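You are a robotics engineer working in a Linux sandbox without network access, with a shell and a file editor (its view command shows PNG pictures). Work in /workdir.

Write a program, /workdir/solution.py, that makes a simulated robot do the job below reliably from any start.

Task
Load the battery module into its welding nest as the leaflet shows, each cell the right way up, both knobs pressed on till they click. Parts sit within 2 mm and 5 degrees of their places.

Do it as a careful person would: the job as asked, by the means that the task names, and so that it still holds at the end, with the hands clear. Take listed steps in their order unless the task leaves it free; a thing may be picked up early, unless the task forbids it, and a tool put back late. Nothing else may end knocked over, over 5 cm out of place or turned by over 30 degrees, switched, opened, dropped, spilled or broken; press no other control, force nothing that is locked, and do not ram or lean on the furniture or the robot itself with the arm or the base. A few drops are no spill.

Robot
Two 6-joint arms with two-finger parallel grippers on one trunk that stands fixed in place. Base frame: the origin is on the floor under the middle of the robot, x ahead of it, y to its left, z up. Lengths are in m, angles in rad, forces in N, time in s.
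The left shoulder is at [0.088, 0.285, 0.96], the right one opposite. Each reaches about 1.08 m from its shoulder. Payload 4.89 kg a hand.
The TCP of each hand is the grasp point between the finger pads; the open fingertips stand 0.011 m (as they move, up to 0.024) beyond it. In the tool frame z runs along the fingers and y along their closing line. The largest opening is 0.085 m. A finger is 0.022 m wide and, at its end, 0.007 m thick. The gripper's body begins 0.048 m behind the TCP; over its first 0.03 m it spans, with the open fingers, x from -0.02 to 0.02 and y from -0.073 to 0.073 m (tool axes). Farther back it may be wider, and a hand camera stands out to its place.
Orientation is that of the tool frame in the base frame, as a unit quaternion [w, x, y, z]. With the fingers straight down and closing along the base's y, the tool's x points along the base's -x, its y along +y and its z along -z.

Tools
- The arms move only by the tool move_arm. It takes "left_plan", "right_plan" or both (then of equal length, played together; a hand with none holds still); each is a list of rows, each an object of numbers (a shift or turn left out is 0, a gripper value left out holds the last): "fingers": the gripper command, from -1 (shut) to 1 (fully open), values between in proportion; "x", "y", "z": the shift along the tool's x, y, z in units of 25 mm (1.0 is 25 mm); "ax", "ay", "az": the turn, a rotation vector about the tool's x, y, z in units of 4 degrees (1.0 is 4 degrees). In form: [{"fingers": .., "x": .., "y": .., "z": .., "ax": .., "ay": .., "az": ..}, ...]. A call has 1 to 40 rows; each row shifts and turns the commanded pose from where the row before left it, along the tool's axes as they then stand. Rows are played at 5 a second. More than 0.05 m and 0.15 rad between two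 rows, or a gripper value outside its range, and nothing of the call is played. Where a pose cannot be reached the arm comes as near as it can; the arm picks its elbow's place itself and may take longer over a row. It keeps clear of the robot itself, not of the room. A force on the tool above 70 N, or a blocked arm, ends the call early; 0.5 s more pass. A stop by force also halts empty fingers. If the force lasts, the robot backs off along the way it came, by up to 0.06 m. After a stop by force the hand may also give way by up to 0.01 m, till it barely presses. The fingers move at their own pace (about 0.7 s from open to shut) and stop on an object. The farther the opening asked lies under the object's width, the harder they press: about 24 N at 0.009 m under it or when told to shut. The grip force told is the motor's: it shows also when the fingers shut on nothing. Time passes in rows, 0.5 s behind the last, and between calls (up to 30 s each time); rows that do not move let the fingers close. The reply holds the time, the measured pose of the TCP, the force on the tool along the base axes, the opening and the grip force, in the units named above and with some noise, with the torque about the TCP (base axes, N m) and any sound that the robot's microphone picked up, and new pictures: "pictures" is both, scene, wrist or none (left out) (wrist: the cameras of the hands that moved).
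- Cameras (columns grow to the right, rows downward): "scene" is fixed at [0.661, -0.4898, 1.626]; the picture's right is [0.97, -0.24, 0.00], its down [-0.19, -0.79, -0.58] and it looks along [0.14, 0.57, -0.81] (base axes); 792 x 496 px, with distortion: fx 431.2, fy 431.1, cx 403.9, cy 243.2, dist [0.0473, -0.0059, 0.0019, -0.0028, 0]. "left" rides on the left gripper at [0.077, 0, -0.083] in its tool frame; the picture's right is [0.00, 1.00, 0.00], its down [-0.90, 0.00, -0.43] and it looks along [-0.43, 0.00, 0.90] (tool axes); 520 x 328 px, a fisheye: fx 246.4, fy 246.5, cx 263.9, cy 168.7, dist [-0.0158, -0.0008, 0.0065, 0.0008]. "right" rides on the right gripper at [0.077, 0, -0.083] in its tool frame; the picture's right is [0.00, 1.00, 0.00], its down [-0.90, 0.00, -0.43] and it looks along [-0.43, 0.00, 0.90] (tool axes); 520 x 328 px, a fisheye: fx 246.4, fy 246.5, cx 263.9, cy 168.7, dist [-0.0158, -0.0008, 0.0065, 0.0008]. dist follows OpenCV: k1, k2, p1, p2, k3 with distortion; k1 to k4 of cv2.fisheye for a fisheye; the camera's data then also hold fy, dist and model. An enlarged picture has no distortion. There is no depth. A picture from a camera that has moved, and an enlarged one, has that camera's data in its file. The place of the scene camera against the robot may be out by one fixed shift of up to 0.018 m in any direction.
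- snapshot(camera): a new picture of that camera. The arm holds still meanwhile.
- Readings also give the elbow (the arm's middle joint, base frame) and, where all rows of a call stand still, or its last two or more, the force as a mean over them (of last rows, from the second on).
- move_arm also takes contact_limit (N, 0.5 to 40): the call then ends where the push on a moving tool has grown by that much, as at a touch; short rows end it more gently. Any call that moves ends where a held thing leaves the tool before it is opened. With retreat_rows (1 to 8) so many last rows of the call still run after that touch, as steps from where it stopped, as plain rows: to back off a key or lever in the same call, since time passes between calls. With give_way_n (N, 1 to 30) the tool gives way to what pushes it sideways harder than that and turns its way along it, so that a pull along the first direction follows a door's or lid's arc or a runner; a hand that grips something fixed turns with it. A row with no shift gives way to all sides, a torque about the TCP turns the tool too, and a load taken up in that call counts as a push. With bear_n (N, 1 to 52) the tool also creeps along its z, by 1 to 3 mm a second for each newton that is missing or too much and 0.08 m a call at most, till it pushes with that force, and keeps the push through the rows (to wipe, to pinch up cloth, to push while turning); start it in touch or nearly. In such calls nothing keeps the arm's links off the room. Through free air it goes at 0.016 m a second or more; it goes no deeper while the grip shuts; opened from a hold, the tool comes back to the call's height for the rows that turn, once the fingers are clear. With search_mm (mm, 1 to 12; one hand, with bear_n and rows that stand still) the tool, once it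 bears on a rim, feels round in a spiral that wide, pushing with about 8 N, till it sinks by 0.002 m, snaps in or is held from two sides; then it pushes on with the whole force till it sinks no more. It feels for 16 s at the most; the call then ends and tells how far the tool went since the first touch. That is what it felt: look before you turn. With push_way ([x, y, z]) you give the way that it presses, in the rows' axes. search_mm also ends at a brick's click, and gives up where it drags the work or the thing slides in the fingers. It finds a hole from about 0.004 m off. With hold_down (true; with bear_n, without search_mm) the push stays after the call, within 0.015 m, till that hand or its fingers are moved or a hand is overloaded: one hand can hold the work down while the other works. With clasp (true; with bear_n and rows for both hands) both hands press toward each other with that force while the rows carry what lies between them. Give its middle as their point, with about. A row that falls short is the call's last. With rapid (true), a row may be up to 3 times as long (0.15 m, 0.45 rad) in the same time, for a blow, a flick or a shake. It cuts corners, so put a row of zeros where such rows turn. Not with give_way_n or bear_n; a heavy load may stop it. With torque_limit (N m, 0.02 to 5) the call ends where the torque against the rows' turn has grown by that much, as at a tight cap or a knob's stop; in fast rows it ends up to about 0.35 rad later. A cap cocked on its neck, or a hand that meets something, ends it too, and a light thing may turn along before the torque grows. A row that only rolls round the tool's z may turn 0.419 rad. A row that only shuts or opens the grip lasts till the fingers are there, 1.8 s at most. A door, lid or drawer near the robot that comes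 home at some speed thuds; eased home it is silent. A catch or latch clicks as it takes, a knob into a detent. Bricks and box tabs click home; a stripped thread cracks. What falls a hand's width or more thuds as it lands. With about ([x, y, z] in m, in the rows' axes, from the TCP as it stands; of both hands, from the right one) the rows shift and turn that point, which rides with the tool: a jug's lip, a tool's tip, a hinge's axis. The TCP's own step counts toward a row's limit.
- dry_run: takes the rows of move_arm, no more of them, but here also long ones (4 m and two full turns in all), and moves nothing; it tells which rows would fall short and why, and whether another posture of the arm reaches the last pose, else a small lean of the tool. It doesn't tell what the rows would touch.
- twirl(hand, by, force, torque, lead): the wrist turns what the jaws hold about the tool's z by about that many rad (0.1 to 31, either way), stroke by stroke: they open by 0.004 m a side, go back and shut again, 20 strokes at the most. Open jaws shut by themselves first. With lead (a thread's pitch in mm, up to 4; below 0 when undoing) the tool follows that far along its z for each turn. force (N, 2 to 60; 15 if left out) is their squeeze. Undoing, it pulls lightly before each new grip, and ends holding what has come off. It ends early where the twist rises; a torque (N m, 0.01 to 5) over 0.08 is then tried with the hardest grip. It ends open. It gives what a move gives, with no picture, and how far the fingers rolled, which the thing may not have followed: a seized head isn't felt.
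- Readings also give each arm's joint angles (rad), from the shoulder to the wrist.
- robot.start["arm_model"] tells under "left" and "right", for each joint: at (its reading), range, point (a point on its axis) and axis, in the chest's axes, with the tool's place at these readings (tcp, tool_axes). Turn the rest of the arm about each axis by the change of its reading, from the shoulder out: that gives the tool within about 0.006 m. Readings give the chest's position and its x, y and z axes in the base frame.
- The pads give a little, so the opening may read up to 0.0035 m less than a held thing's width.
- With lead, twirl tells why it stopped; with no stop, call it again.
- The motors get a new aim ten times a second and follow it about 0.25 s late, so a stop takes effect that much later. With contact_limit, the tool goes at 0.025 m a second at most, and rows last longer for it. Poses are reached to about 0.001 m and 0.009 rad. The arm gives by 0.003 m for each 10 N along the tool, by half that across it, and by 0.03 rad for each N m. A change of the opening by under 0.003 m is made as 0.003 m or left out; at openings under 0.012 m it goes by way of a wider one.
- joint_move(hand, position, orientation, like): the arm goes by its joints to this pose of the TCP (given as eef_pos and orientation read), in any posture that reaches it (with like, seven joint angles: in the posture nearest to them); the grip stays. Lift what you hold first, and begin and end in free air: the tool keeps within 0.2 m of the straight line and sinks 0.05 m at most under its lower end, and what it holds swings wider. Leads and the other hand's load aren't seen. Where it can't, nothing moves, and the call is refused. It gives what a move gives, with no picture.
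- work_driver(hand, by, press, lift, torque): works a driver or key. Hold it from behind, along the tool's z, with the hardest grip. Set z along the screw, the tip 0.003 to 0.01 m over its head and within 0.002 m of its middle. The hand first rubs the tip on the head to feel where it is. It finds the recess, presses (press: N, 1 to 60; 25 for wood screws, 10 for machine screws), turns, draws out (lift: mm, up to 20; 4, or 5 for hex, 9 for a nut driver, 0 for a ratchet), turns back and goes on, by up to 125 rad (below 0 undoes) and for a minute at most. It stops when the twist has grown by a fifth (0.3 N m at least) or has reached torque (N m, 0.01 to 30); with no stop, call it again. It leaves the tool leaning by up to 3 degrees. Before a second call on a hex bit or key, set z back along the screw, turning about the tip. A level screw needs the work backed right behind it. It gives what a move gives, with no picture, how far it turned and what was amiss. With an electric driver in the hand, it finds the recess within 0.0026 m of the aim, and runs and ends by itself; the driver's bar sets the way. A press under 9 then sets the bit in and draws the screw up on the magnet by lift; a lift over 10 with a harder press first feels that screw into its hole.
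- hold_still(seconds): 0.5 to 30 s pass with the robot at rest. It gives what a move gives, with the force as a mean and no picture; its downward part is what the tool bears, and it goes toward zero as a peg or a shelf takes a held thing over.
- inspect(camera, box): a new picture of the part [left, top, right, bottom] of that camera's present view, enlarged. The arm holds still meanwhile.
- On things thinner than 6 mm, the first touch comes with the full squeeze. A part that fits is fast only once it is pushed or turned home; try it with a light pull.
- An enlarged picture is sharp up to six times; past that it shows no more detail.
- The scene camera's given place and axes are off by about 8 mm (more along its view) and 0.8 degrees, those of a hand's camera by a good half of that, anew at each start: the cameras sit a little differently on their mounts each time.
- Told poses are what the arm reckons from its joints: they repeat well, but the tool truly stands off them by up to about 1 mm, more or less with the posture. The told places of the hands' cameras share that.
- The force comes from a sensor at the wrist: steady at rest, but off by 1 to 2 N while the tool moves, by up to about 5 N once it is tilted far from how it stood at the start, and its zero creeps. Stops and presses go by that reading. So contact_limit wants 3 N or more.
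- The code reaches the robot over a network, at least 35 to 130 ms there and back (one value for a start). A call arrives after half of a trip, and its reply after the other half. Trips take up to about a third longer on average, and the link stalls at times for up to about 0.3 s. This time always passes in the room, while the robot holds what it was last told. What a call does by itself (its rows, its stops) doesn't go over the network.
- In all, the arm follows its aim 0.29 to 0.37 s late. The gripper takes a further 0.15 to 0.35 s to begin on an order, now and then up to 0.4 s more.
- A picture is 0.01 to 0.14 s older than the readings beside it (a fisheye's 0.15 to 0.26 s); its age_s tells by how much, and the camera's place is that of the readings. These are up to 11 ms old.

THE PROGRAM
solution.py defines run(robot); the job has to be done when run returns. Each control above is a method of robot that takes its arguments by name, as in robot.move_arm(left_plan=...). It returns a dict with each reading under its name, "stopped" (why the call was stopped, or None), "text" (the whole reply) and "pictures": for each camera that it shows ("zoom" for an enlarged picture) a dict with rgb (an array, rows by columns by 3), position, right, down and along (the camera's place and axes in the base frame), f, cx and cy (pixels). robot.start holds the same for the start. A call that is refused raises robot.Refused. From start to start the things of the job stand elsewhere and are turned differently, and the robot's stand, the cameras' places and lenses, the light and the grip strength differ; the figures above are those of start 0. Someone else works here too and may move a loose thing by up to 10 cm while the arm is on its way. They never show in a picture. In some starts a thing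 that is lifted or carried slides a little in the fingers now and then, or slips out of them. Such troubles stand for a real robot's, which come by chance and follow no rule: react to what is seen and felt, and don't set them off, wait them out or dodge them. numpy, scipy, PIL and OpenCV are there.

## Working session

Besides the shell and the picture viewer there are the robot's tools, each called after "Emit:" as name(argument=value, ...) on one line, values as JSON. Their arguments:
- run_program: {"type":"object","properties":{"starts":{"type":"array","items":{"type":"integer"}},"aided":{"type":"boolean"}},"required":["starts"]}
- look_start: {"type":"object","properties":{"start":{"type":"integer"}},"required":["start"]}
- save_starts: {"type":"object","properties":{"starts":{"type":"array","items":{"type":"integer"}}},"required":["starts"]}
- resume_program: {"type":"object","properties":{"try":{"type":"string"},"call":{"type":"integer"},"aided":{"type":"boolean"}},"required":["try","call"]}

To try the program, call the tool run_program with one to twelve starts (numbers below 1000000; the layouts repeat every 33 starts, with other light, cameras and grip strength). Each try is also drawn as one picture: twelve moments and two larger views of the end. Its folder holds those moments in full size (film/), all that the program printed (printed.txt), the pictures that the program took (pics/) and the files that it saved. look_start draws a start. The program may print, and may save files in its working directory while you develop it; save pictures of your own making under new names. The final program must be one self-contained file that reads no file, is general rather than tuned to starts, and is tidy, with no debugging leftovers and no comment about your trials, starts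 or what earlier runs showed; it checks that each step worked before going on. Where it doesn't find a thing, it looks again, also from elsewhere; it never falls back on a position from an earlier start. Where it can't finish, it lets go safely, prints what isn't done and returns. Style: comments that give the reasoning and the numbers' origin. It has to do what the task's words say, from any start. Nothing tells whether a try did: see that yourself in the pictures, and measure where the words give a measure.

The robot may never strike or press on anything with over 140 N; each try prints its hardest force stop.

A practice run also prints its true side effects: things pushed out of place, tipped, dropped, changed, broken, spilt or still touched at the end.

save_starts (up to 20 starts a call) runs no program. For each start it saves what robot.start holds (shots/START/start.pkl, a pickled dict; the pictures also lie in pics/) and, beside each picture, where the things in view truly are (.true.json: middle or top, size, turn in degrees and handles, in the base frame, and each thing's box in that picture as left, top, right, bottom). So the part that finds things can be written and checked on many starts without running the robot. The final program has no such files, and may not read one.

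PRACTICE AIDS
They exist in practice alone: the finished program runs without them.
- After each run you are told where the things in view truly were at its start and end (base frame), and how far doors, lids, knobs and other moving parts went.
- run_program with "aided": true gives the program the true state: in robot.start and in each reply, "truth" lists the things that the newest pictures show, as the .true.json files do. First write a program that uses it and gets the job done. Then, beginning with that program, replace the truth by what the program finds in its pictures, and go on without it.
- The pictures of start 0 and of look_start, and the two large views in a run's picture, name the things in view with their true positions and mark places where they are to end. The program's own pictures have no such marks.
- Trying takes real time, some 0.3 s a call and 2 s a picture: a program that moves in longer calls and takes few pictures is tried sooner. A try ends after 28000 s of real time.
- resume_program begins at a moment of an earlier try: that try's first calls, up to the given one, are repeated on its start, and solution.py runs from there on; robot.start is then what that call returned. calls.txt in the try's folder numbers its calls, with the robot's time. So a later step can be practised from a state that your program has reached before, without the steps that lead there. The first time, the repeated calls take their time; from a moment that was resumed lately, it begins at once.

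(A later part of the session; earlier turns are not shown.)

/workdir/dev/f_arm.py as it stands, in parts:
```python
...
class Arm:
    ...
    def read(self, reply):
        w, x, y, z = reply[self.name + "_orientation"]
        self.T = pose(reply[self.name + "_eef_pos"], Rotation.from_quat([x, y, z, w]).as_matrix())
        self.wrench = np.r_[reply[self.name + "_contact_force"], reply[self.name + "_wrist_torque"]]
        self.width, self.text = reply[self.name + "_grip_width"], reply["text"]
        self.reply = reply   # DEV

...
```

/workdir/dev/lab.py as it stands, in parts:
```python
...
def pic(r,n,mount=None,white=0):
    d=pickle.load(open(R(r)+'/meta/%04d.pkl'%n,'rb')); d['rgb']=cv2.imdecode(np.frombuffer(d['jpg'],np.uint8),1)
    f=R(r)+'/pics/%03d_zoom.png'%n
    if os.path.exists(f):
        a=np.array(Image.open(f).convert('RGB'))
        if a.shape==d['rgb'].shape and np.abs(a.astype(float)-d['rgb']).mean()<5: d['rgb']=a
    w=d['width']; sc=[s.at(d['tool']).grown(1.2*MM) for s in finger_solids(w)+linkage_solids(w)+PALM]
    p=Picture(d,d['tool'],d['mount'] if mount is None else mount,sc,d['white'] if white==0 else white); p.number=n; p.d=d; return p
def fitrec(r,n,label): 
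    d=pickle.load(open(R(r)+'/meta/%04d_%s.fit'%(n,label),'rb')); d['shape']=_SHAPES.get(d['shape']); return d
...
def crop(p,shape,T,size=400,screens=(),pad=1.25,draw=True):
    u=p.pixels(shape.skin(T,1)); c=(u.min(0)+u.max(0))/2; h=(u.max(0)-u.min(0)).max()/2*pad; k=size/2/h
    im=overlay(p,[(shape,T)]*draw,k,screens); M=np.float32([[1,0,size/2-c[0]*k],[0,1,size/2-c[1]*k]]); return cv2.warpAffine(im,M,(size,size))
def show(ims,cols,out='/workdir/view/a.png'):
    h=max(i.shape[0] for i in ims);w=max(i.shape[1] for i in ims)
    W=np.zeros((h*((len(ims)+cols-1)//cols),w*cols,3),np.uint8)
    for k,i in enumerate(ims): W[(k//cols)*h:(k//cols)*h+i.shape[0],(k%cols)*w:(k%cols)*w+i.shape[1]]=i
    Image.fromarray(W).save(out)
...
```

Emit:
resume_program(try="016_start29", call=360)

```text
start 29: the program ran to its end; ended at 1001 s after 127 calls; force stops 0; side effects: none; picture: runs/017_start29/film.png
truly, at the start (base frame, m): insulating plate middle [0.735, -0.31, 0.752], turned -90.0 degrees; lower cell frame middle [0.869, -0.29, 0.779], turned 120.0 degrees; upper cell frame middle [0.736, 0.027, 0.748], turned 87.0 degrees; battery cell middle [0.828, 0.339, 0.775], turned -90.0 degrees; battery cell middle [1.005, 0.306, 0.775], turned 31.0 degrees; battery cell middle [0.828, 0.287, 0.775], turned -90.0 degrees; battery cell middle [0.933, 0.212, 0.775], turned 30.0 degrees; battery cell middle [0.828, 0.235, 0.775], turned -90.0 degrees; battery cell middle [0.882, 0.235, 0.775], turned -90.0 degrees; battery cell middle [0.828, 0.183, 0.775], turned -90.0 degrees; battery cell middle [0.882, 0.183, 0.775], turned -90.0 degrees; battery cell middle [0.828, 0.131, 0.775], turned -90.0 degrees; battery cell middle [0.882, 0.131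, 0.775], turned -90.0 degrees; bridge bus bar middle [0.644, 0.047, 0.746], turned -115.0 degrees; bridge bus bar middle [0.943, 0.151, 0.746], turned -15.0 degrees; terminal bus bar middle [0.908, -0.038, 0.746], turned 15.0 degrees
truly, at the end (base frame, m): insulating plate middle [0.835, -0.04, 0.757], turned -90.0 degrees; lower cell frame middle [0.835, -0.04, 0.788], turned 90.0 degrees; upper cell frame middle [0.835, -0.04, 0.825], turned -90.0 degrees; battery cell middle [0.848, 0.012, 0.794], turned -135.0 degrees; battery cell middle [0.822, -0.092, 0.794], turned -13.0 degrees; battery cell middle [0.848, -0.014, 0.794], turned -60.0 degrees; battery cell middle [0.822, -0.066, 0.794], turned 91.0 degrees; battery cell middle [0.848, -0.066, 0.794], turned -30.0 degrees; battery cell middle [0.822, -0.014, 0.794], turned -1.0 degrees; battery cell middle [0.848, -0.092, 0.794], turned -135.0 degrees; battery cell middle [0.822, -0.04, 0.794], turned -116.0 degrees; battery cell middle [0.848, -0.04, 0.794], turned -45.0 degrees; battery cell middle [0.822, 0.012, 0.794], turned -6.0 degrees; bridge bus bar middle [0.834, -0.001, 0.835], turned 90.0 degrees; bridge bus bar middle [0.834, -0.053, 0.835], turned -90.0 degrees; terminal bus bar middle [0.835, -0.092, 0.835], turned -90.0 degrees
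```

```bash
cd /workdir; cat runs/017_start29/printed.txt; cut -c1-250 runs/017_start29/log.txt | grep -v "^left_\|^right_\|^chest\|^t:" | awk '/checkpoint welding/{f=1} f || /fit|height|loose|checkp|MISH/'
```

```text
 904 c360 t0 === checkpoint left bridge bus bar
 908 c362 t770 fit sight bridge bus bar score 0.75 merit 0.75 n 89 moved [-0.0 -0.5 0.2 | -0.00 0.02 0.22] err [0.1 0.3 0.6 | 0.30 0.27 0.32] (642.8 47.4 740.2) yaw 65.0 tilt 0.1 pics [362]
 925 c367 t786 loose load [0.1 -0.4 0.7 | 1.79 -0.05 -0.11] 0.9836065573770492
 925 c367 t786 fit load bridge bus bar score 0.93 merit 0.67 n 60 moved [-0.0 -1.4 0.0 | 0.04 -0.07 -0.04] err [0.2 0.3 0.2 | 0.69 0.50 0.42] (837.6 -1.5 879.7) yaw 89.5 tilt 0.3 pics [367]
 926 c367 t786 fit stack stack score 0.86 merit 0.53 n 375 moved [-0.2 0.0 -0.0 | 0.00 -0.00 0.07] err [0.1 0.1 0.3 | 0.05 0.05 0.09] (835.1 -40.0 755.7) yaw -90.1 tilt 0.0 pics [367]
 929 c369 t788 loose load [0.1 0.7 1.0 | 0.17 -0.04 -0.08] 0.85
 929 c369 t788 fit load bridge bus bar score 0.83 merit 0.60 n 60 moved [0.3 -0.0 0.0 | 0.02 -0.06 -0.06] err [0.2 0.3 0.2 | 0.69 0.50 0.41] (834.9 -0.3 842.2) yaw 89.9 tilt 0.2 pics [369]
 929 c369 t788 fit stack stack score 0.88 merit 0.53 n 399 moved [-0.2 0.1 -0.0 | 0.00 -0.00 0.03] err [0.1 0.1 0.3 | 0.05 0.05 0.09] (835.3 -40.0 755.7) yaw -90.2 tilt 0.0 pics [369]
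 946 c372 t795 height 2.2 gap 0.0 off [-0.6 -0.1 0.1 | -0.05 0.41 -0.05]
 953 c375 t798 fit seated bridge bus bar score 0.87 merit 0.81 n 75 moved [0.4 -0.4 3.2 | -0.02 -0.54 -0.39] err [0.1 0.5 0.9 | 1.17 1.03 0.57] (835.0 -1.4 833.0) yaw -90.6 tilt 0.6 pics [375]
 955 c377 t800 fit seated bridge bus bar score 0.00 merit 0.00 n 0 moved [0.5 -0.2 -1.3 | 0.11 0.24 0.25] err [0.3 0.9 3.3 | 1.45 1.44 0.60] (835.2 -1.5 828.4) yaw -89.9 tilt 0.2 pics [377]
 959 c379 t803 fit seated bridge bus bar score 0.82 merit 0.65 n 39 moved [-0.4 -0.8 -0.9 | -0.62 0.49 -1.24] err [0.6 0.6 1.7 | 1.12 0.74 0.54] (834.6 -0.6 828.8) yaw -91.4 tilt 0.8 pics [379]
 959 c379 t803 === checkpoint middle bridge bus bar
 965 c382 t811 fit sight bridge bus bar score 0.99 merit 0.95 n 80 moved [-0.5 -1.1 0.6 | -0.00 0.10 -0.07] err [0.3 0.2 0.5 | 0.29 0.27 0.40] (942.7 151.2 740.6) yaw 163.9 tilt 0.1 pics [382]
 979 c387 t824 loose load [0.9 -0.1 0.0 | -0.02 -0.10 0.01] 0.875
 979 c387 t824 fit load bridge bus bar score 0.90 merit 0.82 n 72 moved [0.9 -0.2 -0.0 | -0.03 -0.06 0.01] err [0.3 0.2 0.2 | 0.44 0.33 0.44] (834.2 -51.2 878.2) yaw 89.1 tilt 0.0 pics [387]
 979 c387 t824 fit stack stack score 0.62 merit 0.21 n 112 moved [-0.1 0.2 -0.3 | 0.00 0.00 0.03] err [0.4 0.2 0.6 | 0.05 0.05 0.26] (835.3 -40.1 755.5) yaw -90.2 tilt 0.0 pics [387]
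 984 c389 t827 loose load [-2.1 -0.3 -0.9 | 0.03 -0.67 0.04] 0.971830985915493
 984 c389 t827 fit load bridge bus bar score 0.53 merit 0.48 n 70 moved [-0.5 0.0 -0.0 | 0.00 -0.34 0.04] err [0.4 0.2 0.2 | 0.45 0.37 0.46] (835.3 -53.5 842.4) yaw 89.7 tilt 0.4 pics [389]
 984 c389 t827 fit stack stack score 0.48 merit 0.16 n 109 moved [-0.1 -0.5 -0.2 | 0.00 0.00 -0.22] err [0.5 0.2 0.5 | 0.05 0.05 0.14] (834.7 -40.1 755.6) yaw -90.4 tilt 0.0 pics [389]
1002 c392 t833 height 0.3 gap 0.0 off [-0.1 -0.3 0.0 | -0.20 -0.20 -0.01]
1010 c395 t836 fit seated bridge bus bar score 0.98 merit 0.85 n 55 moved [-0.2 -0.1 -0.0 | -0.05 -0.64 -0.13] err [0.5 0.1 0.6 | 0.71 0.44 0.47] (834.5 -52.8 829.6) yaw -90.5 tilt 0.7 pics [395]
1010 c395 t836 === checkpoint welding mask
1011 c396 t838    l 2r  (835.4 -25.5 907.2) err [0.0 0.2 0.0 | -0.02 0.05 -0.35] F [0.0, 0.1, -1.0] M [-0.09, -0.03, 0.0] w 84.8 0.0  
1012 c397 t838 fit stack stack score 0.62 merit 0.35 n 311 moved [-0.1 0.2 -0.3 | 0.01 0.00 -0.26] err [0.1 0.1 0.3 | 0.05 0.05 0.11] (835.3 -40.1 755.4) yaw -90.4 tilt 0.0 pics [397]
1012 c397 t838 fetch welding mask (692.1 271.3 740.1) yaw -91.3 tilt 0.0 left G(15 0 29) pitch -20 heading 89 open 68 gap 0.0 cost 0.72+0.35
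1014 c398 t841    l 10r  (693.1 286.2 857.4) err [0.2 0.6 -0.3 | -0.08 -0.20 -0.02] F [0.0, 0.2, -0.8] M [-0.11, -0.03, -0.02] w 68.0 0.0  
1015 c399 t841 fit sight welding mask score 0.91 merit 0.91 n 234 moved [-0.4 3.0 -0.0 | -0.00 -0.01 -0.22] err [0.3 0.1 0.4 | 0.28 0.20 0.12] (695.1 271.6 740.0) yaw -91.6 tilt 0.0 pics [399]
1019 c400 t846    l 23r {'contact_limit': 4} (695.5 286.1 768.9) err [-0.0 -0.0 0.4 | 0.01 -0.11 0.24] F [0.3, 0.3, -0.7] M [-0.13, 0.01, -0.02] w 68.0 0.1  
1022 c401 t848    l 1r  (695.6 286.2 769.0) err [0.1 0.1 -0.1 | 0.15 0.17 -0.11] F [0.3, 0.3, -0.8] M [-0.15, -0.01, 0.01] w 56.0 25.4  
1025 c402 t851    l 9r  (695.2 286.2 857.8) err [-0.3 -0.3 -0.5 | 0.15 0.06 0.13] F [0.3, 0.2, -3.5] M [-0.07, -0.01, -0.05] w 56.0 25.7  
1025 c402 t851 put welding mask left G(15 0 29) pitch -20 heading 90 open 68 gap 0.0 cost 0.72+0.40
1030 c403 t854    l 15r  (836.4 -25.0 906.9) err [0.4 0.9 -0.2 | -0.08 -0.02 -0.02] F [0.0, 0.5, -3.2] M [-0.14, -0.02, -0.03] w 56.0 25.2  
1031 c404 t854 fit load welding mask score 0.82 merit 0.80 n 222 moved [-0.7 -0.2 0.2 | -0.07 0.13 0.22] err [0.3 0.1 0.2 | 0.38 0.15 0.14] (836.5 -40.4 877.8) yaw 89.8 tilt 0.2 pics [404]
1033 c405 t856    l 6r {'contact_limit': 4} (835.8 -24.8 885.3) err [0.0 0.4 0.2 | -0.22 -0.14 -0.20] F [0.1, 0.1, -3.0] M [-0.05, -0.02, -0.02] w 56.0 25.9  
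1034 c406 t856 fit load welding mask score 0.85 merit 0.83 n 222 moved [0.2 -0.1 -0.3 | -0.02 -0.28 0.11] err [0.3 0.1 0.2 | 0.40 0.18 0.12] (836.0 -40.0 856.0) yaw 89.9 tilt 0.2 pics [406]
1037 c407 t858    l 5r {'contact_limit': 4} (835.4 -24.5 880.8) err [0.2 0.1 -0.2 | -0.19 0.30 0.18] F [0.3, 0.3, -2.9] M [-0.08, 0.03, -0.05] w 56.0 25.2  
1039 c408 t860    l 5r {'contact_limit': 10} (835.2 -24.6 874.4) err [-0.2 -0.2 -0.1 | 0.00 0.00 0.00] F [0.2, 0.2, -2.9] M [-0.06, 0.03, -0.03] w 56.0 26.1  
1039 c408 t860    lower 14.3 [-0.1  -0.1   0.    0.02  0.    0.02]
1041 c409 t862    l 4r {'contact_limit': 10} (835.1 -24.9 872.7) err [-0.1 -0.1 0.6 | 0.16 -0.16 -0.03] F [-0.6, -0.1, -3.1] M [-0.09, -0.01, 0.01] w 56.0 26.1  
1041 c409 t862    lower 12.6 [-0.9  -0.4  -0.2  -0.01 -0.04  0.06]
1043 c410 t863    l 4r {'contact_limit': 10} (835.1 -24.9 872.9) err [-0.2 0.0 -0.6 | 0.00 0.00 0.00] F [-0.4, 0.0, -3.0] M [-0.09, 0.0, -0.01] w 56.0 26.3  
1043 c410 t863    lower 12.8 [-0.7  -0.3  -0.1  -0.01 -0.03  0.04]
1045 c411 t865    l 4r {'contact_limit': 10} (835.3 -24.8 870.0) err [0.2 0.2 0.2 | 0.00 0.16 -0.00] F [-0.2, 0.2, -2.8] M [-0.05, 0.01, -0.03] w 56.0 25.8  
1045 c411 t865    lower 9.9 [-0.5  -0.1   0.1   0.03 -0.02  0.02]
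1046 c412 t865 fit load welding mask score 0.86 merit 0.81 n 208 moved [-0.1 0.1 0.3 | -0.09 0.23 -0.01] err [0.3 0.1 0.2 | 0.39 0.15 0.13] (835.3 -40.1 840.9) yaw 89.4 tilt 0.2 pics [412]
1054 c413 t868    l 13r {'contact_limit': 10} (835.2 -25.2 863.0) err [-2.4 -0.1 -5.6 | 0.00 0.00 0.00] F [0.0, 0.4, -1.5] M [-0.07, -0.01, -0.02] w 56.0 26.1 stopped in row 11 (left hand): the force on the tool changed by as much as was asked; the c
1054 c413 t868 height 3.1 gap 0.0 off [-0.4 -0.2 0.1 | -0.11 0.07 0.18]
1058 c414 t869    l 5r {'contact_limit': 20} (835.2 -25.3 879.8) err [0.1 -0.0 0.7 | -0.08 -0.08 0.01] F [-0.4, 0.3, -3.6] M [-0.09, -0.09, -0.03] w 56.0 25.8  
1059 c415 t870    l 3r {'contact_limit': 4} (835.9 -24.2 885.6) err [0.5 0.5 -0.3 | -0.19 -0.01 0.20] F [0.0, 0.2, -3.5] M [-0.1, 0.0, -0.04] w 56.0 25.7  
1060 c416 t870 fit load welding mask score 0.86 merit 0.83 n 222 moved [0.1 -0.1 -0.1 | -0.05 -0.41 -0.04] err [0.3 0.1 0.2 | 0.39 0.15 0.13] (836.0 -39.5 856.4) yaw 89.4 tilt 0.5 pics [416]
1062 c417 t872    l 5r {'contact_limit': 4} (835.3 -24.8 880.1) err [-0.0 -0.1 0.4 | 0.46 -0.11 -0.52] F [-0.1, 0.2, -3.2] M [-0.09, -0.04, -0.01] w 56.0 25.9  
1064 c418 t874    l 5r {'contact_limit': 10} (835.4 -25.2 875.0) err [-0.7 0.1 -0.8 | 0.00 0.00 0.00] F [-0.3, 0.2, -2.7] M [-0.05, -0.06, -0.01] w 56.0 25.8  
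1064 c418 t874    lower 15.1 [-0.2   0.    0.5   0.04 -0.02  0.  ]
1065 c419 t876    l 4r {'contact_limit': 10} (835.3 -25.1 872.8) err [0.2 -0.1 0.2 | -0.12 0.02 0.27] F [-0.8, 0.9, -1.1] M [-0.2, -0.02, -0.07] w 56.0 25.5  
1065 c419 t876    lower 12.9 [-0.7   0.7   2.1  -0.11  0.02 -0.06]
1067 c420 t877    l 4r {'contact_limit': 10} (835.2 -25.0 872.6) err [-0.1 -0.1 -0.6 | 0.00 0.00 0.00] F [-0.7, 1.0, -1.2] M [-0.21, 0.0, -0.09] w 56.0 25.7  
1067 c420 t877    lower 12.7 [-0.6   0.8   2.   -0.12  0.04 -0.08]
1069 c421 t879    l 4r  (835.2 -25.0 871.3) err [0.3 0.1 1.3 | -0.08 0.16 -0.23] F [-0.3, 0.5, -3.0] M [-0.07, -0.03, -0.06] w 56.0 25.8  
1069 c421 t879    lower 11.4 [-0.2   0.3   0.2   0.02  0.01 -0.05]
1071 c422 t880    l 4r {'contact_limit': 10} (835.3 -25.2 870.9) err [-0.5 0.1 -0.8 | 0.00 0.00 0.00] F [-0.3, 0.5, -2.8] M [-0.07, -0.04, -0.05] w 56.0 26.2  
1071 c422 t880    lower 11.0 [-0.2   0.3   0.4   0.02  0.   -0.04]
1072 c423 t880 fit load welding mask score 0.85 merit 0.82 n 216 moved [-0.1 0.0 0.1 | -0.00 0.71 -0.07] err [0.3 0.1 0.2 | 0.38 0.15 0.13] (835.1 -40.8 841.9) yaw 89.6 tilt 0.8 pics [423]
1079 c424 t883    l 13r {'contact_limit': 10} (835.0 -24.9 863.0) err [-1.8 -0.3 -5.7 | -0.01 0.17 -0.08] F [0.2, 0.7, -2.1] M [-0.1, -0.01, -0.03] w 56.0 25.8 stopped in row 11 (left hand): the force on the tool changed by as much as was asked; the 
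1079 c424 t883 height 3.0 gap 0.0 off [-0.0 -0.4 0.0 | 0.35 -0.47 -0.26]
1083 c425 t885    l 5r {'contact_limit': 20} (835.0 -25.4 879.9) err [-0.2 -0.1 0.8 | 0.01 -0.17 0.08] F [0.3, 0.3, -3.8] M [-0.12, 0.01, -0.06] w 56.0 25.5  
1084 c426 t886    l 3r {'contact_limit': 4} (835.9 -24.3 885.7) err [0.5 0.4 -0.3 | 0.06 -0.15 -0.05] F [-0.1, 0.1, -3.0] M [-0.06, -0.02, -0.05] w 56.0 25.6  
1085 c427 t886 fit load welding mask score 0.84 merit 0.82 n 222 moved [0.2 -0.0 -0.1 | -0.04 -0.86 -0.12] err [0.3 0.1 0.2 | 0.38 0.15 0.13] (835.9 -39.4 856.5) yaw 89.5 tilt 0.7 pics [427]
1088 c428 t888    l 5r {'contact_limit': 4} (835.2 -25.4 880.1) err [0.4 -0.2 0.2 | 0.05 0.06 -0.00] F [0.2, 0.3, -3.3] M [-0.11, 0.0, -0.03] w 56.0 26.1  
1091 c429 t890    l 5r {'contact_limit': 10} (835.4 -25.6 874.0) err [-0.2 0.2 0.0 | 0.00 0.00 0.00] F [-0.1, 0.8, -2.8] M [-0.13, -0.02, -0.03] w 56.0 25.6  
1091 c429 t890    lower 14.2 [-0.3   0.5   0.5  -0.02 -0.02  0.  ]
1093 c430 t891    l 4r {'contact_limit': 10} (835.3 -25.5 873.7) err [-0.2 -0.1 -0.8 | 0.01 -0.01 0.08] F [-0.4, 1.0, -2.1] M [-0.23, 0.01, -0.06] w 56.0 25.4  
1093 c430 t891    lower 13.9 [-0.6   0.7   1.2  -0.12  0.01 -0.03]
1095 c431 t893    l 4r {'contact_limit': 10} (835.2 -25.1 873.4) err [-0.1 -0.1 -1.5 | -0.00 -0.16 0.00] F [-1.1, 1.8, 0.7] M [-0.21, 0.04, -0.06] w 56.0 25.6  
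1095 c431 t893    lower 13.6 [-1.3   1.5   4.   -0.1   0.04 -0.03]
1096 c432 t894    l 4r  (835.1 -25.0 871.5) err [0.5 0.2 1.8 | -0.05 0.17 -0.16] F [-0.4, 1.1, -3.3] M [-0.1, -0.03, -0.01] w 56.0 25.5  
1096 c432 t894    lower 11.7 [-0.6   0.8   0.    0.01 -0.03  0.02]
1098 c433 t896    l 4r {'contact_limit': 10} (835.0 -25.1 869.7) err [-0.0 -0.1 0.3 | 0.00 0.00 0.00] F [-0.1, 0.4, -3.3] M [-0.02, 0.0, -0.02] w 56.0 25.9  
1098 c433 t896    lower 9.9 [-0.3   0.1   0.    0.09  0.    0.01]
1099 c434 t896 fit load welding mask score 0.83 merit 0.79 n 206 moved [0.0 0.0 0.0 | -0.05 -0.01 -0.02] err [0.3 0.1 0.2 | 0.38 0.16 0.13] (835.0 -40.5 840.7) yaw 89.5 tilt 0.0 pics [434]
1112 c435 t899    l 12r {'contact_limit': 10} (835.0 -25.2 862.5) err [-2.1 0.0 -5.3 | 0.08 0.08 -0.01] F [-0.6, 0.4, 5.7] M [0.0, 0.17, 0.0] w 56.0 24.7  
1112 c435 t899 height 2.7 gap 0.0 off [0.5 -0.4 -0.2 | 0.09 0.14 0.01]
1118 c436 t901    l 5r {'contact_limit': 20} (834.9 -25.4 874.8) err [1.8 -0.1 5.3 | -0.08 -0.08 0.01] F [0.0, 0.5, -3.6] M [-0.14, -0.04, -0.06] w 56.0 26.0  
1120 c437 t902    l 4r {'contact_limit': 4} (835.5 -25.8 885.6) err [-0.2 0.0 -0.1 | 0.01 0.06 0.03] F [0.2, 0.6, -3.4] M [-0.14, 0.01, -0.05] w 56.0 26.0  
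1121 c438 t902 fit load welding mask score 0.95 merit 0.92 n 222 moved [0.2 -0.0 -0.2 | 0.01 -0.59 -0.03] err [0.3 0.1 0.2 | 0.41 0.17 0.12] (835.5 -40.9 856.4) yaw 89.5 tilt 0.6 pics [438]
1123 c439 t904    l 5r {'contact_limit': 4} (835.9 -23.6 880.7) err [-0.1 0.5 -0.2 | 0.29 0.23 0.09] F [0.2, 0.3, -2.9] M [-0.06, 0.01, -0.05] w 56.0 25.5  
1126 c440 t906    l 5r {'contact_limit': 10} (836.0 -24.0 874.4) err [-0.5 0.1 -0.3 | 0.08 0.08 -0.02] F [-0.5, -0.1, -2.4] M [-0.11, -0.02, -0.04] w 56.0 25.7  
1126 c440 t906    lower 14.5 [-0.7  -0.4   0.5  -0.05 -0.03  0.01]
1128 c441 t907    l 4r {'contact_limit': 10} (835.7 -24.4 873.9) err [-0.7 -0.3 -0.7 | -0.09 -0.09 -0.06] F [-1.2, -1.5, 0.9] M [-0.17, -0.01, -0.04] w 56.0 25.9  
1128 c441 t907    lower 14.0 [-1.4  -1.8   3.8  -0.11 -0.02  0.01]
1130 c442 t909    l 4r  (835.7 -24.4 873.9) err [0.3 0.3 -0.1 | 0.01 0.00 0.03] F [-1.4, -2.1, 1.0] M [-0.15, -0.01, -0.04] w 56.0 26.0  
1130 c442 t909    lower 14.0 [-1.6  -2.4   3.9  -0.09 -0.02  0.01]
1133 c443 t910    l 4r  (835.3 -24.6 873.5) err [0.4 -0.1 0.3 | 0.01 0.00 0.03] F [-0.7, -0.5, -0.4] M [0.02, -0.02, 0.01] w 56.0 25.4  
1133 c443 t910    lower 13.6 [-0.9  -0.8   2.5   0.08 -0.03  0.06]
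1135 c444 t912    l 4r {'contact_limit': 10} (835.1 -24.5 871.0) err [0.4 -0.2 0.9 | -0.31 -0.14 0.14] F [-0.2, 0.4, -2.8] M [-0.09, -0.06, -0.01] w 56.0 25.3  
1135 c444 t912    lower 11.1 [-0.4   0.1   0.1  -0.03 -0.07  0.04]
1137 c445 t913    l 4r {'contact_limit': 10} (835.4 -24.9 870.3) err [-0.5 0.3 -0.2 | 0.00 0.00 0.00] F [-0.2, 0.6, -2.8] M [-0.11, -0.05, -0.02] w 56.0 25.8  
1137 c445 t913    lower 10.4 [-0.4   0.3   0.1  -0.05 -0.06  0.03]
1138 c446 t913 fit load welding mask score 0.85 merit 0.81 n 209 moved [-0.1 0.0 0.2 | -0.06 0.18 -0.00] err [0.3 0.1 0.2 | 0.38 0.16 0.13] (835.4 -40.4 841.5) yaw 89.4 tilt 0.2 pics [446]
1149 c447 t917    l 13r {'contact_limit': 10} (835.2 -24.8 859.8) err [-1.0 -0.1 -2.9 | 0.00 0.00 0.00] F [-1.9, -0.7, 2.9] M [-0.06, 0.05, -0.03] w 56.0 24.8  
1149 c447 t917 height 0.1 gap 0.0 off [-1.1 -0.2 0.4 | -0.08 -0.11 0.17]
1154 c448 t918    l 1r  (835.2 -24.7 859.8) err [0.1 -0.0 -0.0 | 0.00 0.00 0.00] F [0.1, 0.4, -0.4] M [-0.11, -0.01, -0.02] w 62.7 0.0  
1154 c449 t920    l 4r  (835.4 -24.8 903.3) err [1.1 -0.0 3.1 | 0.00 0.00 0.00] F [0.0, 0.4, -0.5] M [-0.14, -0.03, -0.05] w 62.7 0.1  
1155 c450 t920 fit seated welding mask score 0.88 merit 0.85 n 216 moved [-0.1 -0.1 -0.2 | 0.28 0.30 -0.15] err [0.3 0.2 0.3 | 0.69 0.27 0.12] (835.2 -40.0 830.6) yaw -90.6 tilt 0.4 pics [450]
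1155 c450 t920 === checkpoint left knob
1156 c450 t920 fetch knob (759.0 -96.9 740.0) yaw -0.0 tilt 0.0 left G(3 0 36) pitch -10 heading 150 open 34 gap 0.0 cost 0.16+0.30
1159 c451 t925    l 14r  (755.9 -95.3 864.0) err [0.2 -0.1 -0.5 | 0.09 0.15 -0.12] F [0.1, 0.0, 0.2] M [-0.03, 0.02, -0.02] w 33.6 0.2  
1160 c452 t925 fit sight knob score 0.84 merit 0.84 n 62 moved [-0.7 0.3 -0.0 | 0.00 -0.00 -0.00] err [0.3 0.2 0.6 | 0.29 0.30 4.00] (758.3 -96.6 740.0) yaw -0.0 tilt 0.0 pics [452]
1163 c453 t930    l 23r {'contact_limit': 4} (755.8 -94.4 775.8) err [0.0 0.6 -0.3 | 0.10 0.15 -0.13] F [0.0, 0.1, 0.1] M [-0.04, 0.03, 0.0] w 33.6 0.1  
1165 c454 t932    l 1r  (755.9 -94.5 775.0) err [0.0 -0.0 0.8 | 0.00 0.00 0.00] F [0.0, 0.2, 0.4] M [-0.05, 0.0, -0.02] w 21.6 25.7  
1168 c455 t934    l 9r  (755.0 -95.0 863.9) err [0.4 -0.3 -0.4 | 0.10 0.15 -0.13] F [-0.3, 0.4, -0.6] M [-0.07, -0.04, -0.04] w 21.6 25.6  
1168 c455 t934 put left knob left G(3 0 36) pitch -10 heading 165 open 34 gap 0.0 cost 0.16+0.04
1171 c456 t937    l 10r  (832.5 40.4 913.6) err [0.3 -0.5 -0.4 | 0.10 -0.44 0.25] F [0.0, -0.1, -0.1] M [0.0, 0.02, 0.0] w 21.6 25.8  
1172 c457 t937 loose load [-0.6 -0.2 0.8 | 0.02 0.03 -0.00] 0.918918918918919
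1172 c457 t937 fit load knob score 0.87 merit 0.69 n 39 moved [-1.3 -0.2 0.0 | 0.03 -0.01 0.00] err [0.3 0.2 0.2 | 0.59 0.70 0.60] (837.0 39.3 878.1) yaw 164.3 tilt 0.4 pics [457]
1172 c457 t937 fit stack stack score 0.76 merit 0.39 n 345 moved [-0.1 -1.3 -0.3 | -0.00 -0.00 -0.34] err [0.1 0.2 0.4 | 0.05 0.05 0.16] (833.8 -40.1 755.5) yaw -90.5 tilt 0.0 pics [457]
1174 c458 t939    l 7r {'contact_limit': 4} (830.5 40.5 903.0) err [-0.5 -0.4 -0.9 | -0.19 -0.04 0.17] F [-0.1, -0.1, 0.1] M [-0.03, 0.03, 0.0] w 21.6 25.8  
1175 c459 t941    l 5r {'contact_limit': 10} (830.4 40.8 895.6) err [0.2 0.3 -0.1 | 0.00 0.00 0.00] F [0.2, 0.0, 0.1] M [-0.02, 0.06, 0.0] w 21.6 25.6  
1175 c459 t941    lower 9.2 [0.3  0.1  0.   0.01 0.03 0.  ]
1178 c460 t944    l 12r {'contact_limit': 10} (830.6 40.8 887.7) err [-0.9 0.1 -4.2 | 0.08 -0.24 -0.01] F [1.5, -0.9, 8.4] M [-0.08, -0.07, -0.02] w 21.6 25.8  
1178 c460 t944 height 1.3 gap 0.0 off [-0.3 -0.1 0.1 | -0.11 -0.28 0.17]
1181 c461 t946    l 22r {'contact_limit': 10} (831.6 40.7 886.6) err [-3.3 0.1 -11.1 | -0.12 -0.06 -0.29] F [4.4, -2.3, 1.5] M [-0.1, -0.02, -0.05] w 21.6 25.4 heard: snap / stopped in row 9 (left hand): the force on the tool changed by as much as wa
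1181 c461 t946 knob height 0.2 t: 946.3
left joints allow a turn about the tool's z of: [2.967, -2.967]
heard: snap
stopped in row 9 (left hand): the force on the tool changed by as much as was asked; the commanded pose now lies on the row's line, as far along as the tool got
1183 c462 t949    l 21r {'contact_limit': 10} (831.5 40.8 886.6) err [-3.3 0.2 -11.5 | 0.15 -0.09 0.14] F [4.1, -1.3, 1.4] M [-0.28, -0.07, -0.07] w 21.6 25.8 stopped in row 12 (left hand): the force on the tool changed by as much as was asked; the c
1183 c462 t949 knob height 0.2 t: 949.3
left joints allow a turn about the tool's z of: [2.967, -2.967]
stopped in row 12 (left hand): the force on the tool changed by as much as was asked; the commanded pose now lies on the row's line, as far along as the tool got
1184 c463 t950    l 21r {'contact_limit': 10} (831.4 40.9 886.6) err [-3.1 0.2 -11.5 | 0.22 -0.45 0.15] F [1.4, -0.1, 0.4] M [-0.05, 0.03, 0.04] w 21.6 25.3 stopped in row 3 (left hand): the force on the tool changed by as much as was asked; the comm
1184 c463 t950 knob height 0.2 t: 950.5
left joints allow a turn about the tool's z of: [2.967, -2.967]
stopped in row 3 (left hand): the force on the tool changed by as much as was asked; the commanded pose now lies on the row's line, as far along as the tool got
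1187 c464 t954    l 21r {'contact_limit': 10} (831.4 40.9 886.5) err [-3.1 0.2 -11.4 | 0.21 -0.44 0.14] F [3.4, -1.1, 0.7] M [-0.26, -0.07, -0.05] w 21.6 26.0 stopped in row 13 (left hand): the force on the tool changed by as much as was asked; the c
1187 c464 t954 knob height 0.1 t: 953.7
left joints allow a turn about the tool's z of: [2.967, -2.967]
stopped in row 13 (left hand): the force on the tool changed by as much as was asked; the commanded pose now lies on the row's line, as far along as the tool got
1187 c464 t954 knob height 0.1
1187 c465 t955    l 1r  (829.7 40.7 886.7) err [1.5 -0.7 -0.5 | -0.02 0.58 0.12] F [0.1, -0.1, 0.0] M [0.0, 0.05, -0.03] w 28.8 0.1  
1188 c466 t956    l 3r  (828.9 41.3 913.1) err [1.0 0.4 0.0 | 0.00 0.00 0.00] F [-0.1, 0.0, -0.2] M [-0.05, 0.0, -0.03] w 28.8 0.0  
1189 c467 t956 fit seated knob score 0.95 merit 0.95 n 62 moved [-0.1 0.3 0.7 | 0.00 -0.01 -0.00] err [0.2 0.6 0.8 | 1.43 0.95 1.50] (834.9 40.1 851.6) yaw -90.5 tilt 0.0 pics [467]
1189 c467 t956 === checkpoint right knob
1189 c467 t956 fetch knob (763.9 -178.1 740.0) yaw -0.0 tilt 0.0 right G(0 0 35) pitch -0 heading -150 open 34 gap 0.0 cost 0.00+0.29
1191 c468 t961    l 17r  (518.3 447.9 1079.7) err [1.7 -2.1 0.3 | 0.00 -0.34 -0.23] F [0.4, -0.5, 0.0] M [0.04, 0.08, -0.01] w 28.5 0.1  
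1193 c469 t964    r 13r  (763.4 -177.5 860.7) err [0.1 0.8 1.8 | 0.02 0.37 0.20] F [-0.1, -0.5, -0.6] M [0.08, -0.02, 0.01] w 34.4 0.0  
1193 c470 t964 fit sight knob score 0.85 merit 0.85 n 62 moved [0.2 -0.0 0.1 | -0.01 0.01 -0.00] err [0.3 0.2 0.6 | 0.29 0.29 4.00] (764.1 -178.2 740.1) yaw -0.0 tilt 0.0 pics [470]
1196 c471 t969    r 21r {'contact_limit': 4} (764.6 -178.4 775.1) err [-0.4 -0.5 -0.5 | -0.23 -0.06 -0.27] F [0.2, 0.3, -0.4] M [-0.03, 0.04, 0.0] w 34.4 0.1  
1197 c472 t971    r 1r  (764.6 -178.4 775.2) err [-0.0 0.0 -0.1 | 0.00 0.00 0.00] F [0.1, 0.2, 0.1] M [-0.02, 0.03, 0.01] w 21.6 26.0  
1200 c473 t973    r 9r  (763.3 -178.0 862.6) err [0.6 0.5 -0.1 | 0.19 -0.30 0.34] F [-0.2, -0.4, -0.9] M [0.06, -0.03, -0.02] w 21.6 26.2  
1200 c473 t973 put right knob right G(0 0 35) pitch 0 heading -150 open 34 gap 0.0 cost 0.00+0.12
1202 c474 t976    r 9r  (835.1 -119.2 912.3) err [-0.4 0.6 0.2 | 0.01 0.35 -0.55] F [0.0, -0.2, -0.7] M [0.05, -0.02, -0.01] w 21.6 25.5  
1203 c475 t976 loose load [-0.2 0.0 -0.6 | -0.00 0.29 0.00] 0.9722222222222222
1203 c475 t976 fit load knob score 0.94 merit 0.71 n 35 moved [0.2 0.0 -0.0 | 0.02 0.03 -0.00] err [0.3 0.2 0.2 | 0.58 0.69 0.60] (834.8 -119.4 877.8) yaw -149.6 tilt 0.3 pics [475]
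1203 c475 t976 fit stack stack score 0.78 merit 0.38 n 301 moved [-0.0 -0.0 0.1 | -0.01 -0.00 0.24] err [0.2 0.2 0.4 | 0.05 0.05 0.14] (835.1 -40.2 755.8) yaw -90.0 tilt 0.0 pics [475]
1206 c476 t978    r 7r {'contact_limit': 4} (835.4 -120.4 902.0) err [0.1 -0.3 -0.6 | -0.32 -0.15 0.25] F [0.1, 0.3, -0.3] M [-0.03, 0.01, 0.0] w 21.6 25.2  
1208 c477 t980    r 5r {'contact_limit': 10} (835.4 -120.3 894.1) err [-0.0 0.1 0.8 | 0.00 0.00 0.00] F [-0.2, 0.0, 0.2] M [0.03, -0.02, 0.01] w 21.6 25.7  
1208 c477 t980    lower 8.3 [-0.3  -0.3   0.5   0.06 -0.03  0.01]
1211 c478 t983    r 11r {'contact_limit': 10} (835.7 -120.0 888.1) err [-0.4 0.1 -5.3 | 0.17 -0.19 -0.00] F [-1.9, -0.4, 8.8] M [0.01, 0.05, 0.02] w 21.6 25.3  
1211 c478 t983 height 2.3 gap 0.0 off [-0.3 -0.1 -0.0 | -0.15 -0.34 0.25]
1213 c479 t985    r 24r {'contact_limit': 10} (835.5 -119.9 886.9) err [-0.2 0.1 -12.8 | -0.13 0.02 0.25] F [0.2, 0.2, 0.6] M [0.14, 0.0, 0.0] w 21.6 26.3 heard: snap / stopped in row 10 (right hand): the force on the tool changed by as much as was a
1213 c479 t985 knob height 1.1 t: 985.3
right joints allow a turn about the tool's z of: [3.316, -2.618]
heard: snap
stopped in row 10 (right hand): the force on the tool changed by as much as was asked; the commanded pose now lies on the row's line, as far along as the tool got
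1218 c480 t988    r 22r {'contact_limit': 10} (835.5 -119.7 886.9) err [-0.3 0.2 -12.6 | 0.06 0.19 -0.33] F [1.1, 0.3, 0.1] M [0.24, 0.13, 0.02] w 21.6 25.9 stopped in row 11 (right hand): the force on the tool changed by as much as was asked; the co
1218 c480 t988 knob height 1.1 t: 988.2
right joints allow a turn about the tool's z of: [3.316, -2.618]
stopped in row 11 (right hand): the force on the tool changed by as much as was asked; the commanded pose now lies on the row's line, as far along as the tool got
1220 c481 t991    r 22r {'contact_limit': 10} (835.4 -119.7 886.8) err [-0.2 0.3 -12.5 | 0.23 -0.00 0.25] F [0.0, 0.0, 0.7] M [0.2, 0.06, -0.01] w 21.6 26.4 stopped in row 11 (right hand): the force on the tool changed by as much as was asked; the co
1220 c481 t991 knob height 1.0 t: 990.9
right joints allow a turn about the tool's z of: [3.316, -2.618]
stopped in row 11 (right hand): the force on the tool changed by as much as was asked; the commanded pose now lies on the row's line, as far along as the tool got
1224 c482 t994    r 22r {'contact_limit': 10} (835.4 -119.8 886.9) err [-0.1 0.2 -12.7 | 0.01 -0.06 -0.33] F [0.5, 0.2, 0.4] M [0.11, 0.07, 0.02] w 21.6 25.8 stopped in row 11 (right hand): the force on the tool changed by as much as was asked; the c
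1224 c482 t994 knob height 1.1 t: 993.7
right joints allow a turn about the tool's z of: [3.316, -2.618]
stopped in row 11 (right hand): the force on the tool changed by as much as was asked; the commanded pose now lies on the row's line, as far along as the tool got
1224 c482 t994 knob height 1.1
1225 c483 t995    r 1r  (835.0 -120.8 887.0) err [0.9 -0.7 -0.1 | 0.00 0.00 0.00] F [0.3, 0.2, -0.7] M [0.0, 0.04, -0.01] w 28.5 0.0  
1226 c484 t996    r 3r  (834.9 -120.7 912.6) err [0.0 0.1 0.0 | 0.00 0.00 0.00] F [0.2, 0.1, -0.6] M [-0.01, 0.04, -0.01] w 28.5 0.0  
1227 c485 t996 fit seated knob score 0.98 merit 0.98 n 62 moved [-0.2 0.2 1.5 | 0.07 -0.02 -0.00] err [0.3 0.4 1.0 | 1.27 1.01 1.50] (835.4 -119.9 852.8) yaw -90.0 tilt 0.1 pics [485]
1229 c486 t1000    r 15r  (518.8 -449.4 1079.0) err [1.2 0.6 1.0 | -0.11 -0.23 -0.00] F [0.6, 0.2, -0.6] M [-0.01, 0.1, 0.0] w 28.5 0.0  
1230 c487 t1001    l 2r  (520.5 450.6 1079.8) err [-0.5 0.6 0.2 | 0.00 -0.34 -0.23] F [-0.2, -0.7, -0.3] M [0.08, -0.03, -0.02] w 28.5 0.1  
```

View /workdir/runs/017_start29/film.png

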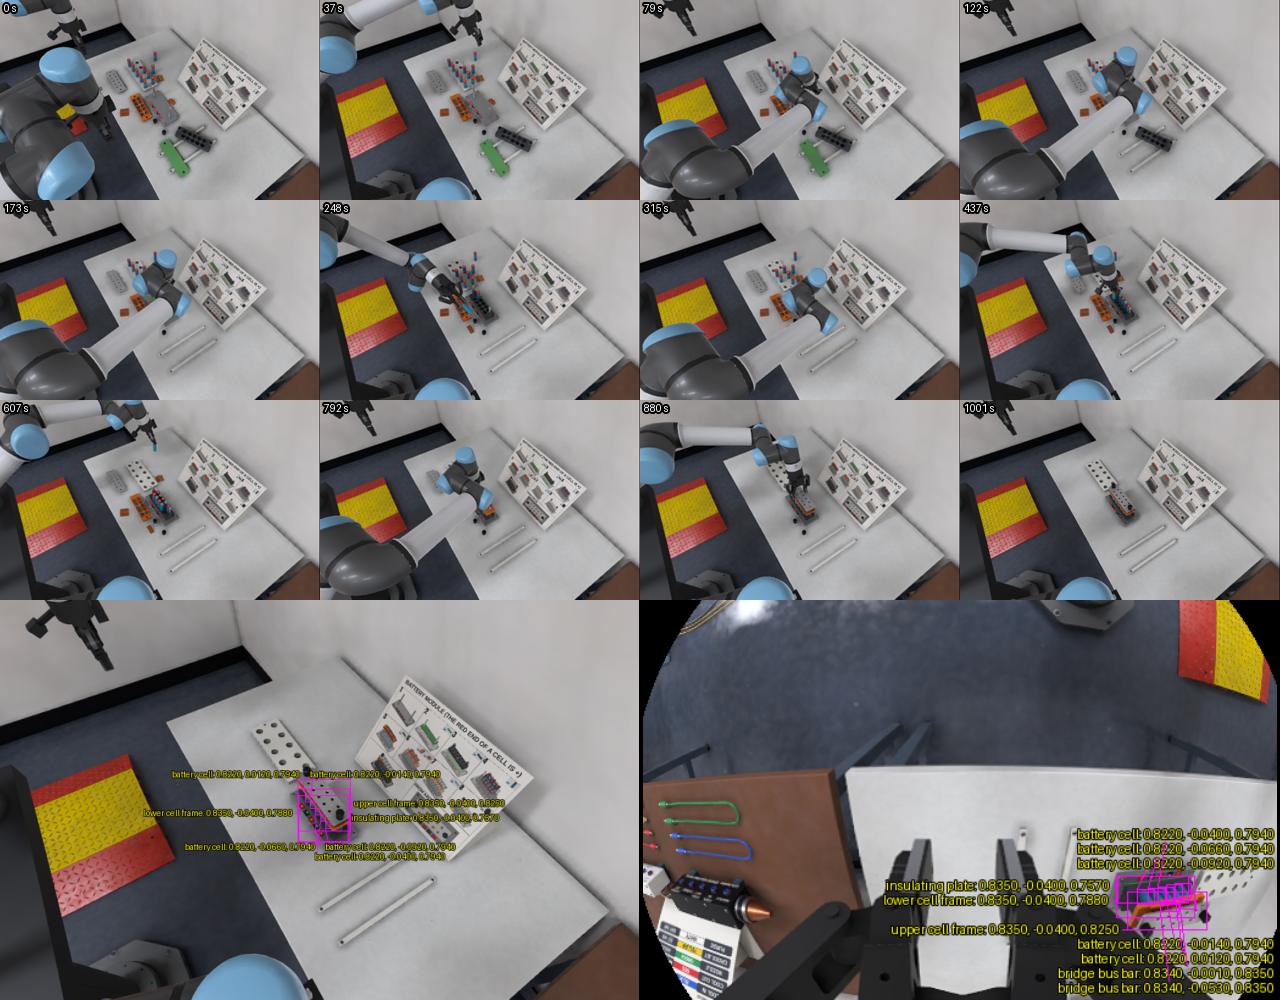

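```bash
cd /workdir && grep " c36[3-9] \| c37[0-5] \| c39[0-3] " runs/017_start29/log.txt | grep -v fit | cut -c1-200; cat > /tmp/v1.py <<'EOF'
exec(open('/workdir/dev/lab.py').read())
ims=[]
for n,l in ((362,'sight'),(367,'load'),(369,'load'),(375,'seated'),(379,'seated'),(395,'seated')):
    f=fitrec(17,n,l); p=pic(17,n); ims.append(crop(p,f['shape'],f['T'],420,pad=1.5))
f=fitrec(17,375,'seated')
for n in (375,389,397): ims.append(crop(pic(17,n),f['shape'],f['guess'],420,pad=1.5,draw=False))
show(ims,3)
EOF
OPENBLAS_NUM_THREADS=1 python3 /tmp/v1.py
```

```text
 912 c363 t776    r 21r {'contact_limit': 4} (646.6 46.1 770.3) err [0.7 -0.4 -1.0 | 0.36 -0.18 -0.31] F [-0.4, -0.3, 0.6] M [0.04, -0.06, 0.0] w 17.9 0.0  
 913 c364 t777    r 1r  (646.6 46.1 770.3) err [0.0 0.0 0.0 | 0.00 0.00 0.00] F [0.0, -0.2, 0.7] M [0.03, -0.02, 0.0] w 8.0 26.3  
 916 c365 t780    r 9r  (645.6 45.8 856.9) err [0.2 0.4 0.4 | -0.22 -0.16 -0.15] F [-0.8, 0.0, -0.8] M [0.02, -0.1, -0.02] w 8.0 25.4  
 916 c365 t780 put left bridge bus bar right G(-0 3 29) pitch -10 heading 180 open 18 gap 0.0 cost 0.16+0.74
 924 c366 t786    r 26r  (832.9 -1.4 908.9) err [-0.6 -0.3 -1.6 | 0.09 -0.33 0.22] F [-0.3, 0.3, -0.9] M [-0.04, -0.05, -0.01] w 8.0 25.8  
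 925 c367 t786 loose load [0.1 -0.4 0.7 | 1.79 -0.05 -0.11] 0.9836065573770492
 928 c368 t788    r 9r {'contact_limit': 4} (830.2 -0.5 871.4) err [0.5 0.3 0.5 | 0.01 -0.18 -0.08] F [-0.2, 0.0, -0.8] M [0.02, -0.02, 0.0] w 8.0 26.2  
 929 c369 t788 loose load [0.1 0.7 1.0 | 0.17 -0.04 -0.08] 0.85
 931 c370 t790    r 5r {'contact_limit': 4} (831.2 -1.1 867.2) err [-0.5 0.0 -0.1 | 0.18 0.54 -0.07] F [-0.4, 0.6, -0.4] M [-0.07, -0.06, 0.01] w 8.0 25.8  
 937 c371 t792    r 6r {'contact_limit': 10} (831.5 -0.8 862.1) err [-0.6 0.3 -1.6 | -0.11 0.11 0.01] F [-0.4, 0.1, 3.5] M [-0.02, 0.08, 0.01] w 8.0 25.7  
 937 c371 t792    lower 3.1 [ 0.   -0.5   3.9   0.05  0.14  0.  ]
 946 c372 t795    r 10r {'contact_limit': 10} (831.4 -1.2 861.2) err [-0.8 -0.4 -5.2 | -0.11 -0.24 0.01] F [0.8, 1.7, 10.3] M [-0.06, 0.08, 0.0] w 8.0 25.6  
 946 c372 t795 height 2.2 gap 0.0 off [-0.6 -0.1 0.1 | -0.05 0.41 -0.05]
 951 c373 t796    r 1r  (831.3 -1.2 861.3) err [0.1 -0.0 -0.1 | 0.00 0.00 0.00] F [-0.3, 0.3, -0.3] M [-0.03, -0.06, 0.01] w 14.4 0.1  
 952 c374 t798    r 4r  (830.5 -0.8 900.3) err [1.9 0.3 6.7 | 0.00 0.00 0.00] F [0.1, 0.8, -0.6] M [-0.1, 0.0, -0.04] w 14.4 0.0  
 986 c390 t829    l 5r {'contact_limit': 4} (834.0 -48.3 865.9) err [-0.3 -0.5 -0.0 | -0.12 -0.28 -0.02] F [0.1, 0.4, -1.2] M [-0.14, -0.02, -0.04] w 48.3 25.3  
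 992 c391 t831    l 6r {'contact_limit': 10} (833.9 -48.3 859.4) err [-0.0 -0.1 -0.1 | 0.00 0.00 0.00] F [0.2, -0.1, -1.1] M [-0.07, -0.03, -0.02] w 48.3 25.8  
 992 c391 t831    lower 1.6 [ 0.1  -0.5   0.1   0.07 -0.01  0.02]
1002 c392 t833    l 8r {'contact_limit': 10} (834.2 -48.2 858.1) err [-1.1 0.3 -3.2 | -0.08 0.08 0.01] F [-0.7, -0.1, 4.5] M [-0.02, 0.01, -0.01] w 48.3 25.8  
1002 c392 t833 height 0.3 gap 0.0 off [-0.1 -0.3 0.0 | -0.20 -0.20 -0.01]
1007 c393 t835    l 1r  (834.1 -48.1 858.2) err [0.1 -0.1 -0.1 | 0.00 0.00 0.00] F [-0.1, 0.0, -0.4] M [-0.09, -0.03, -0.03] w 54.7 0.0  
```

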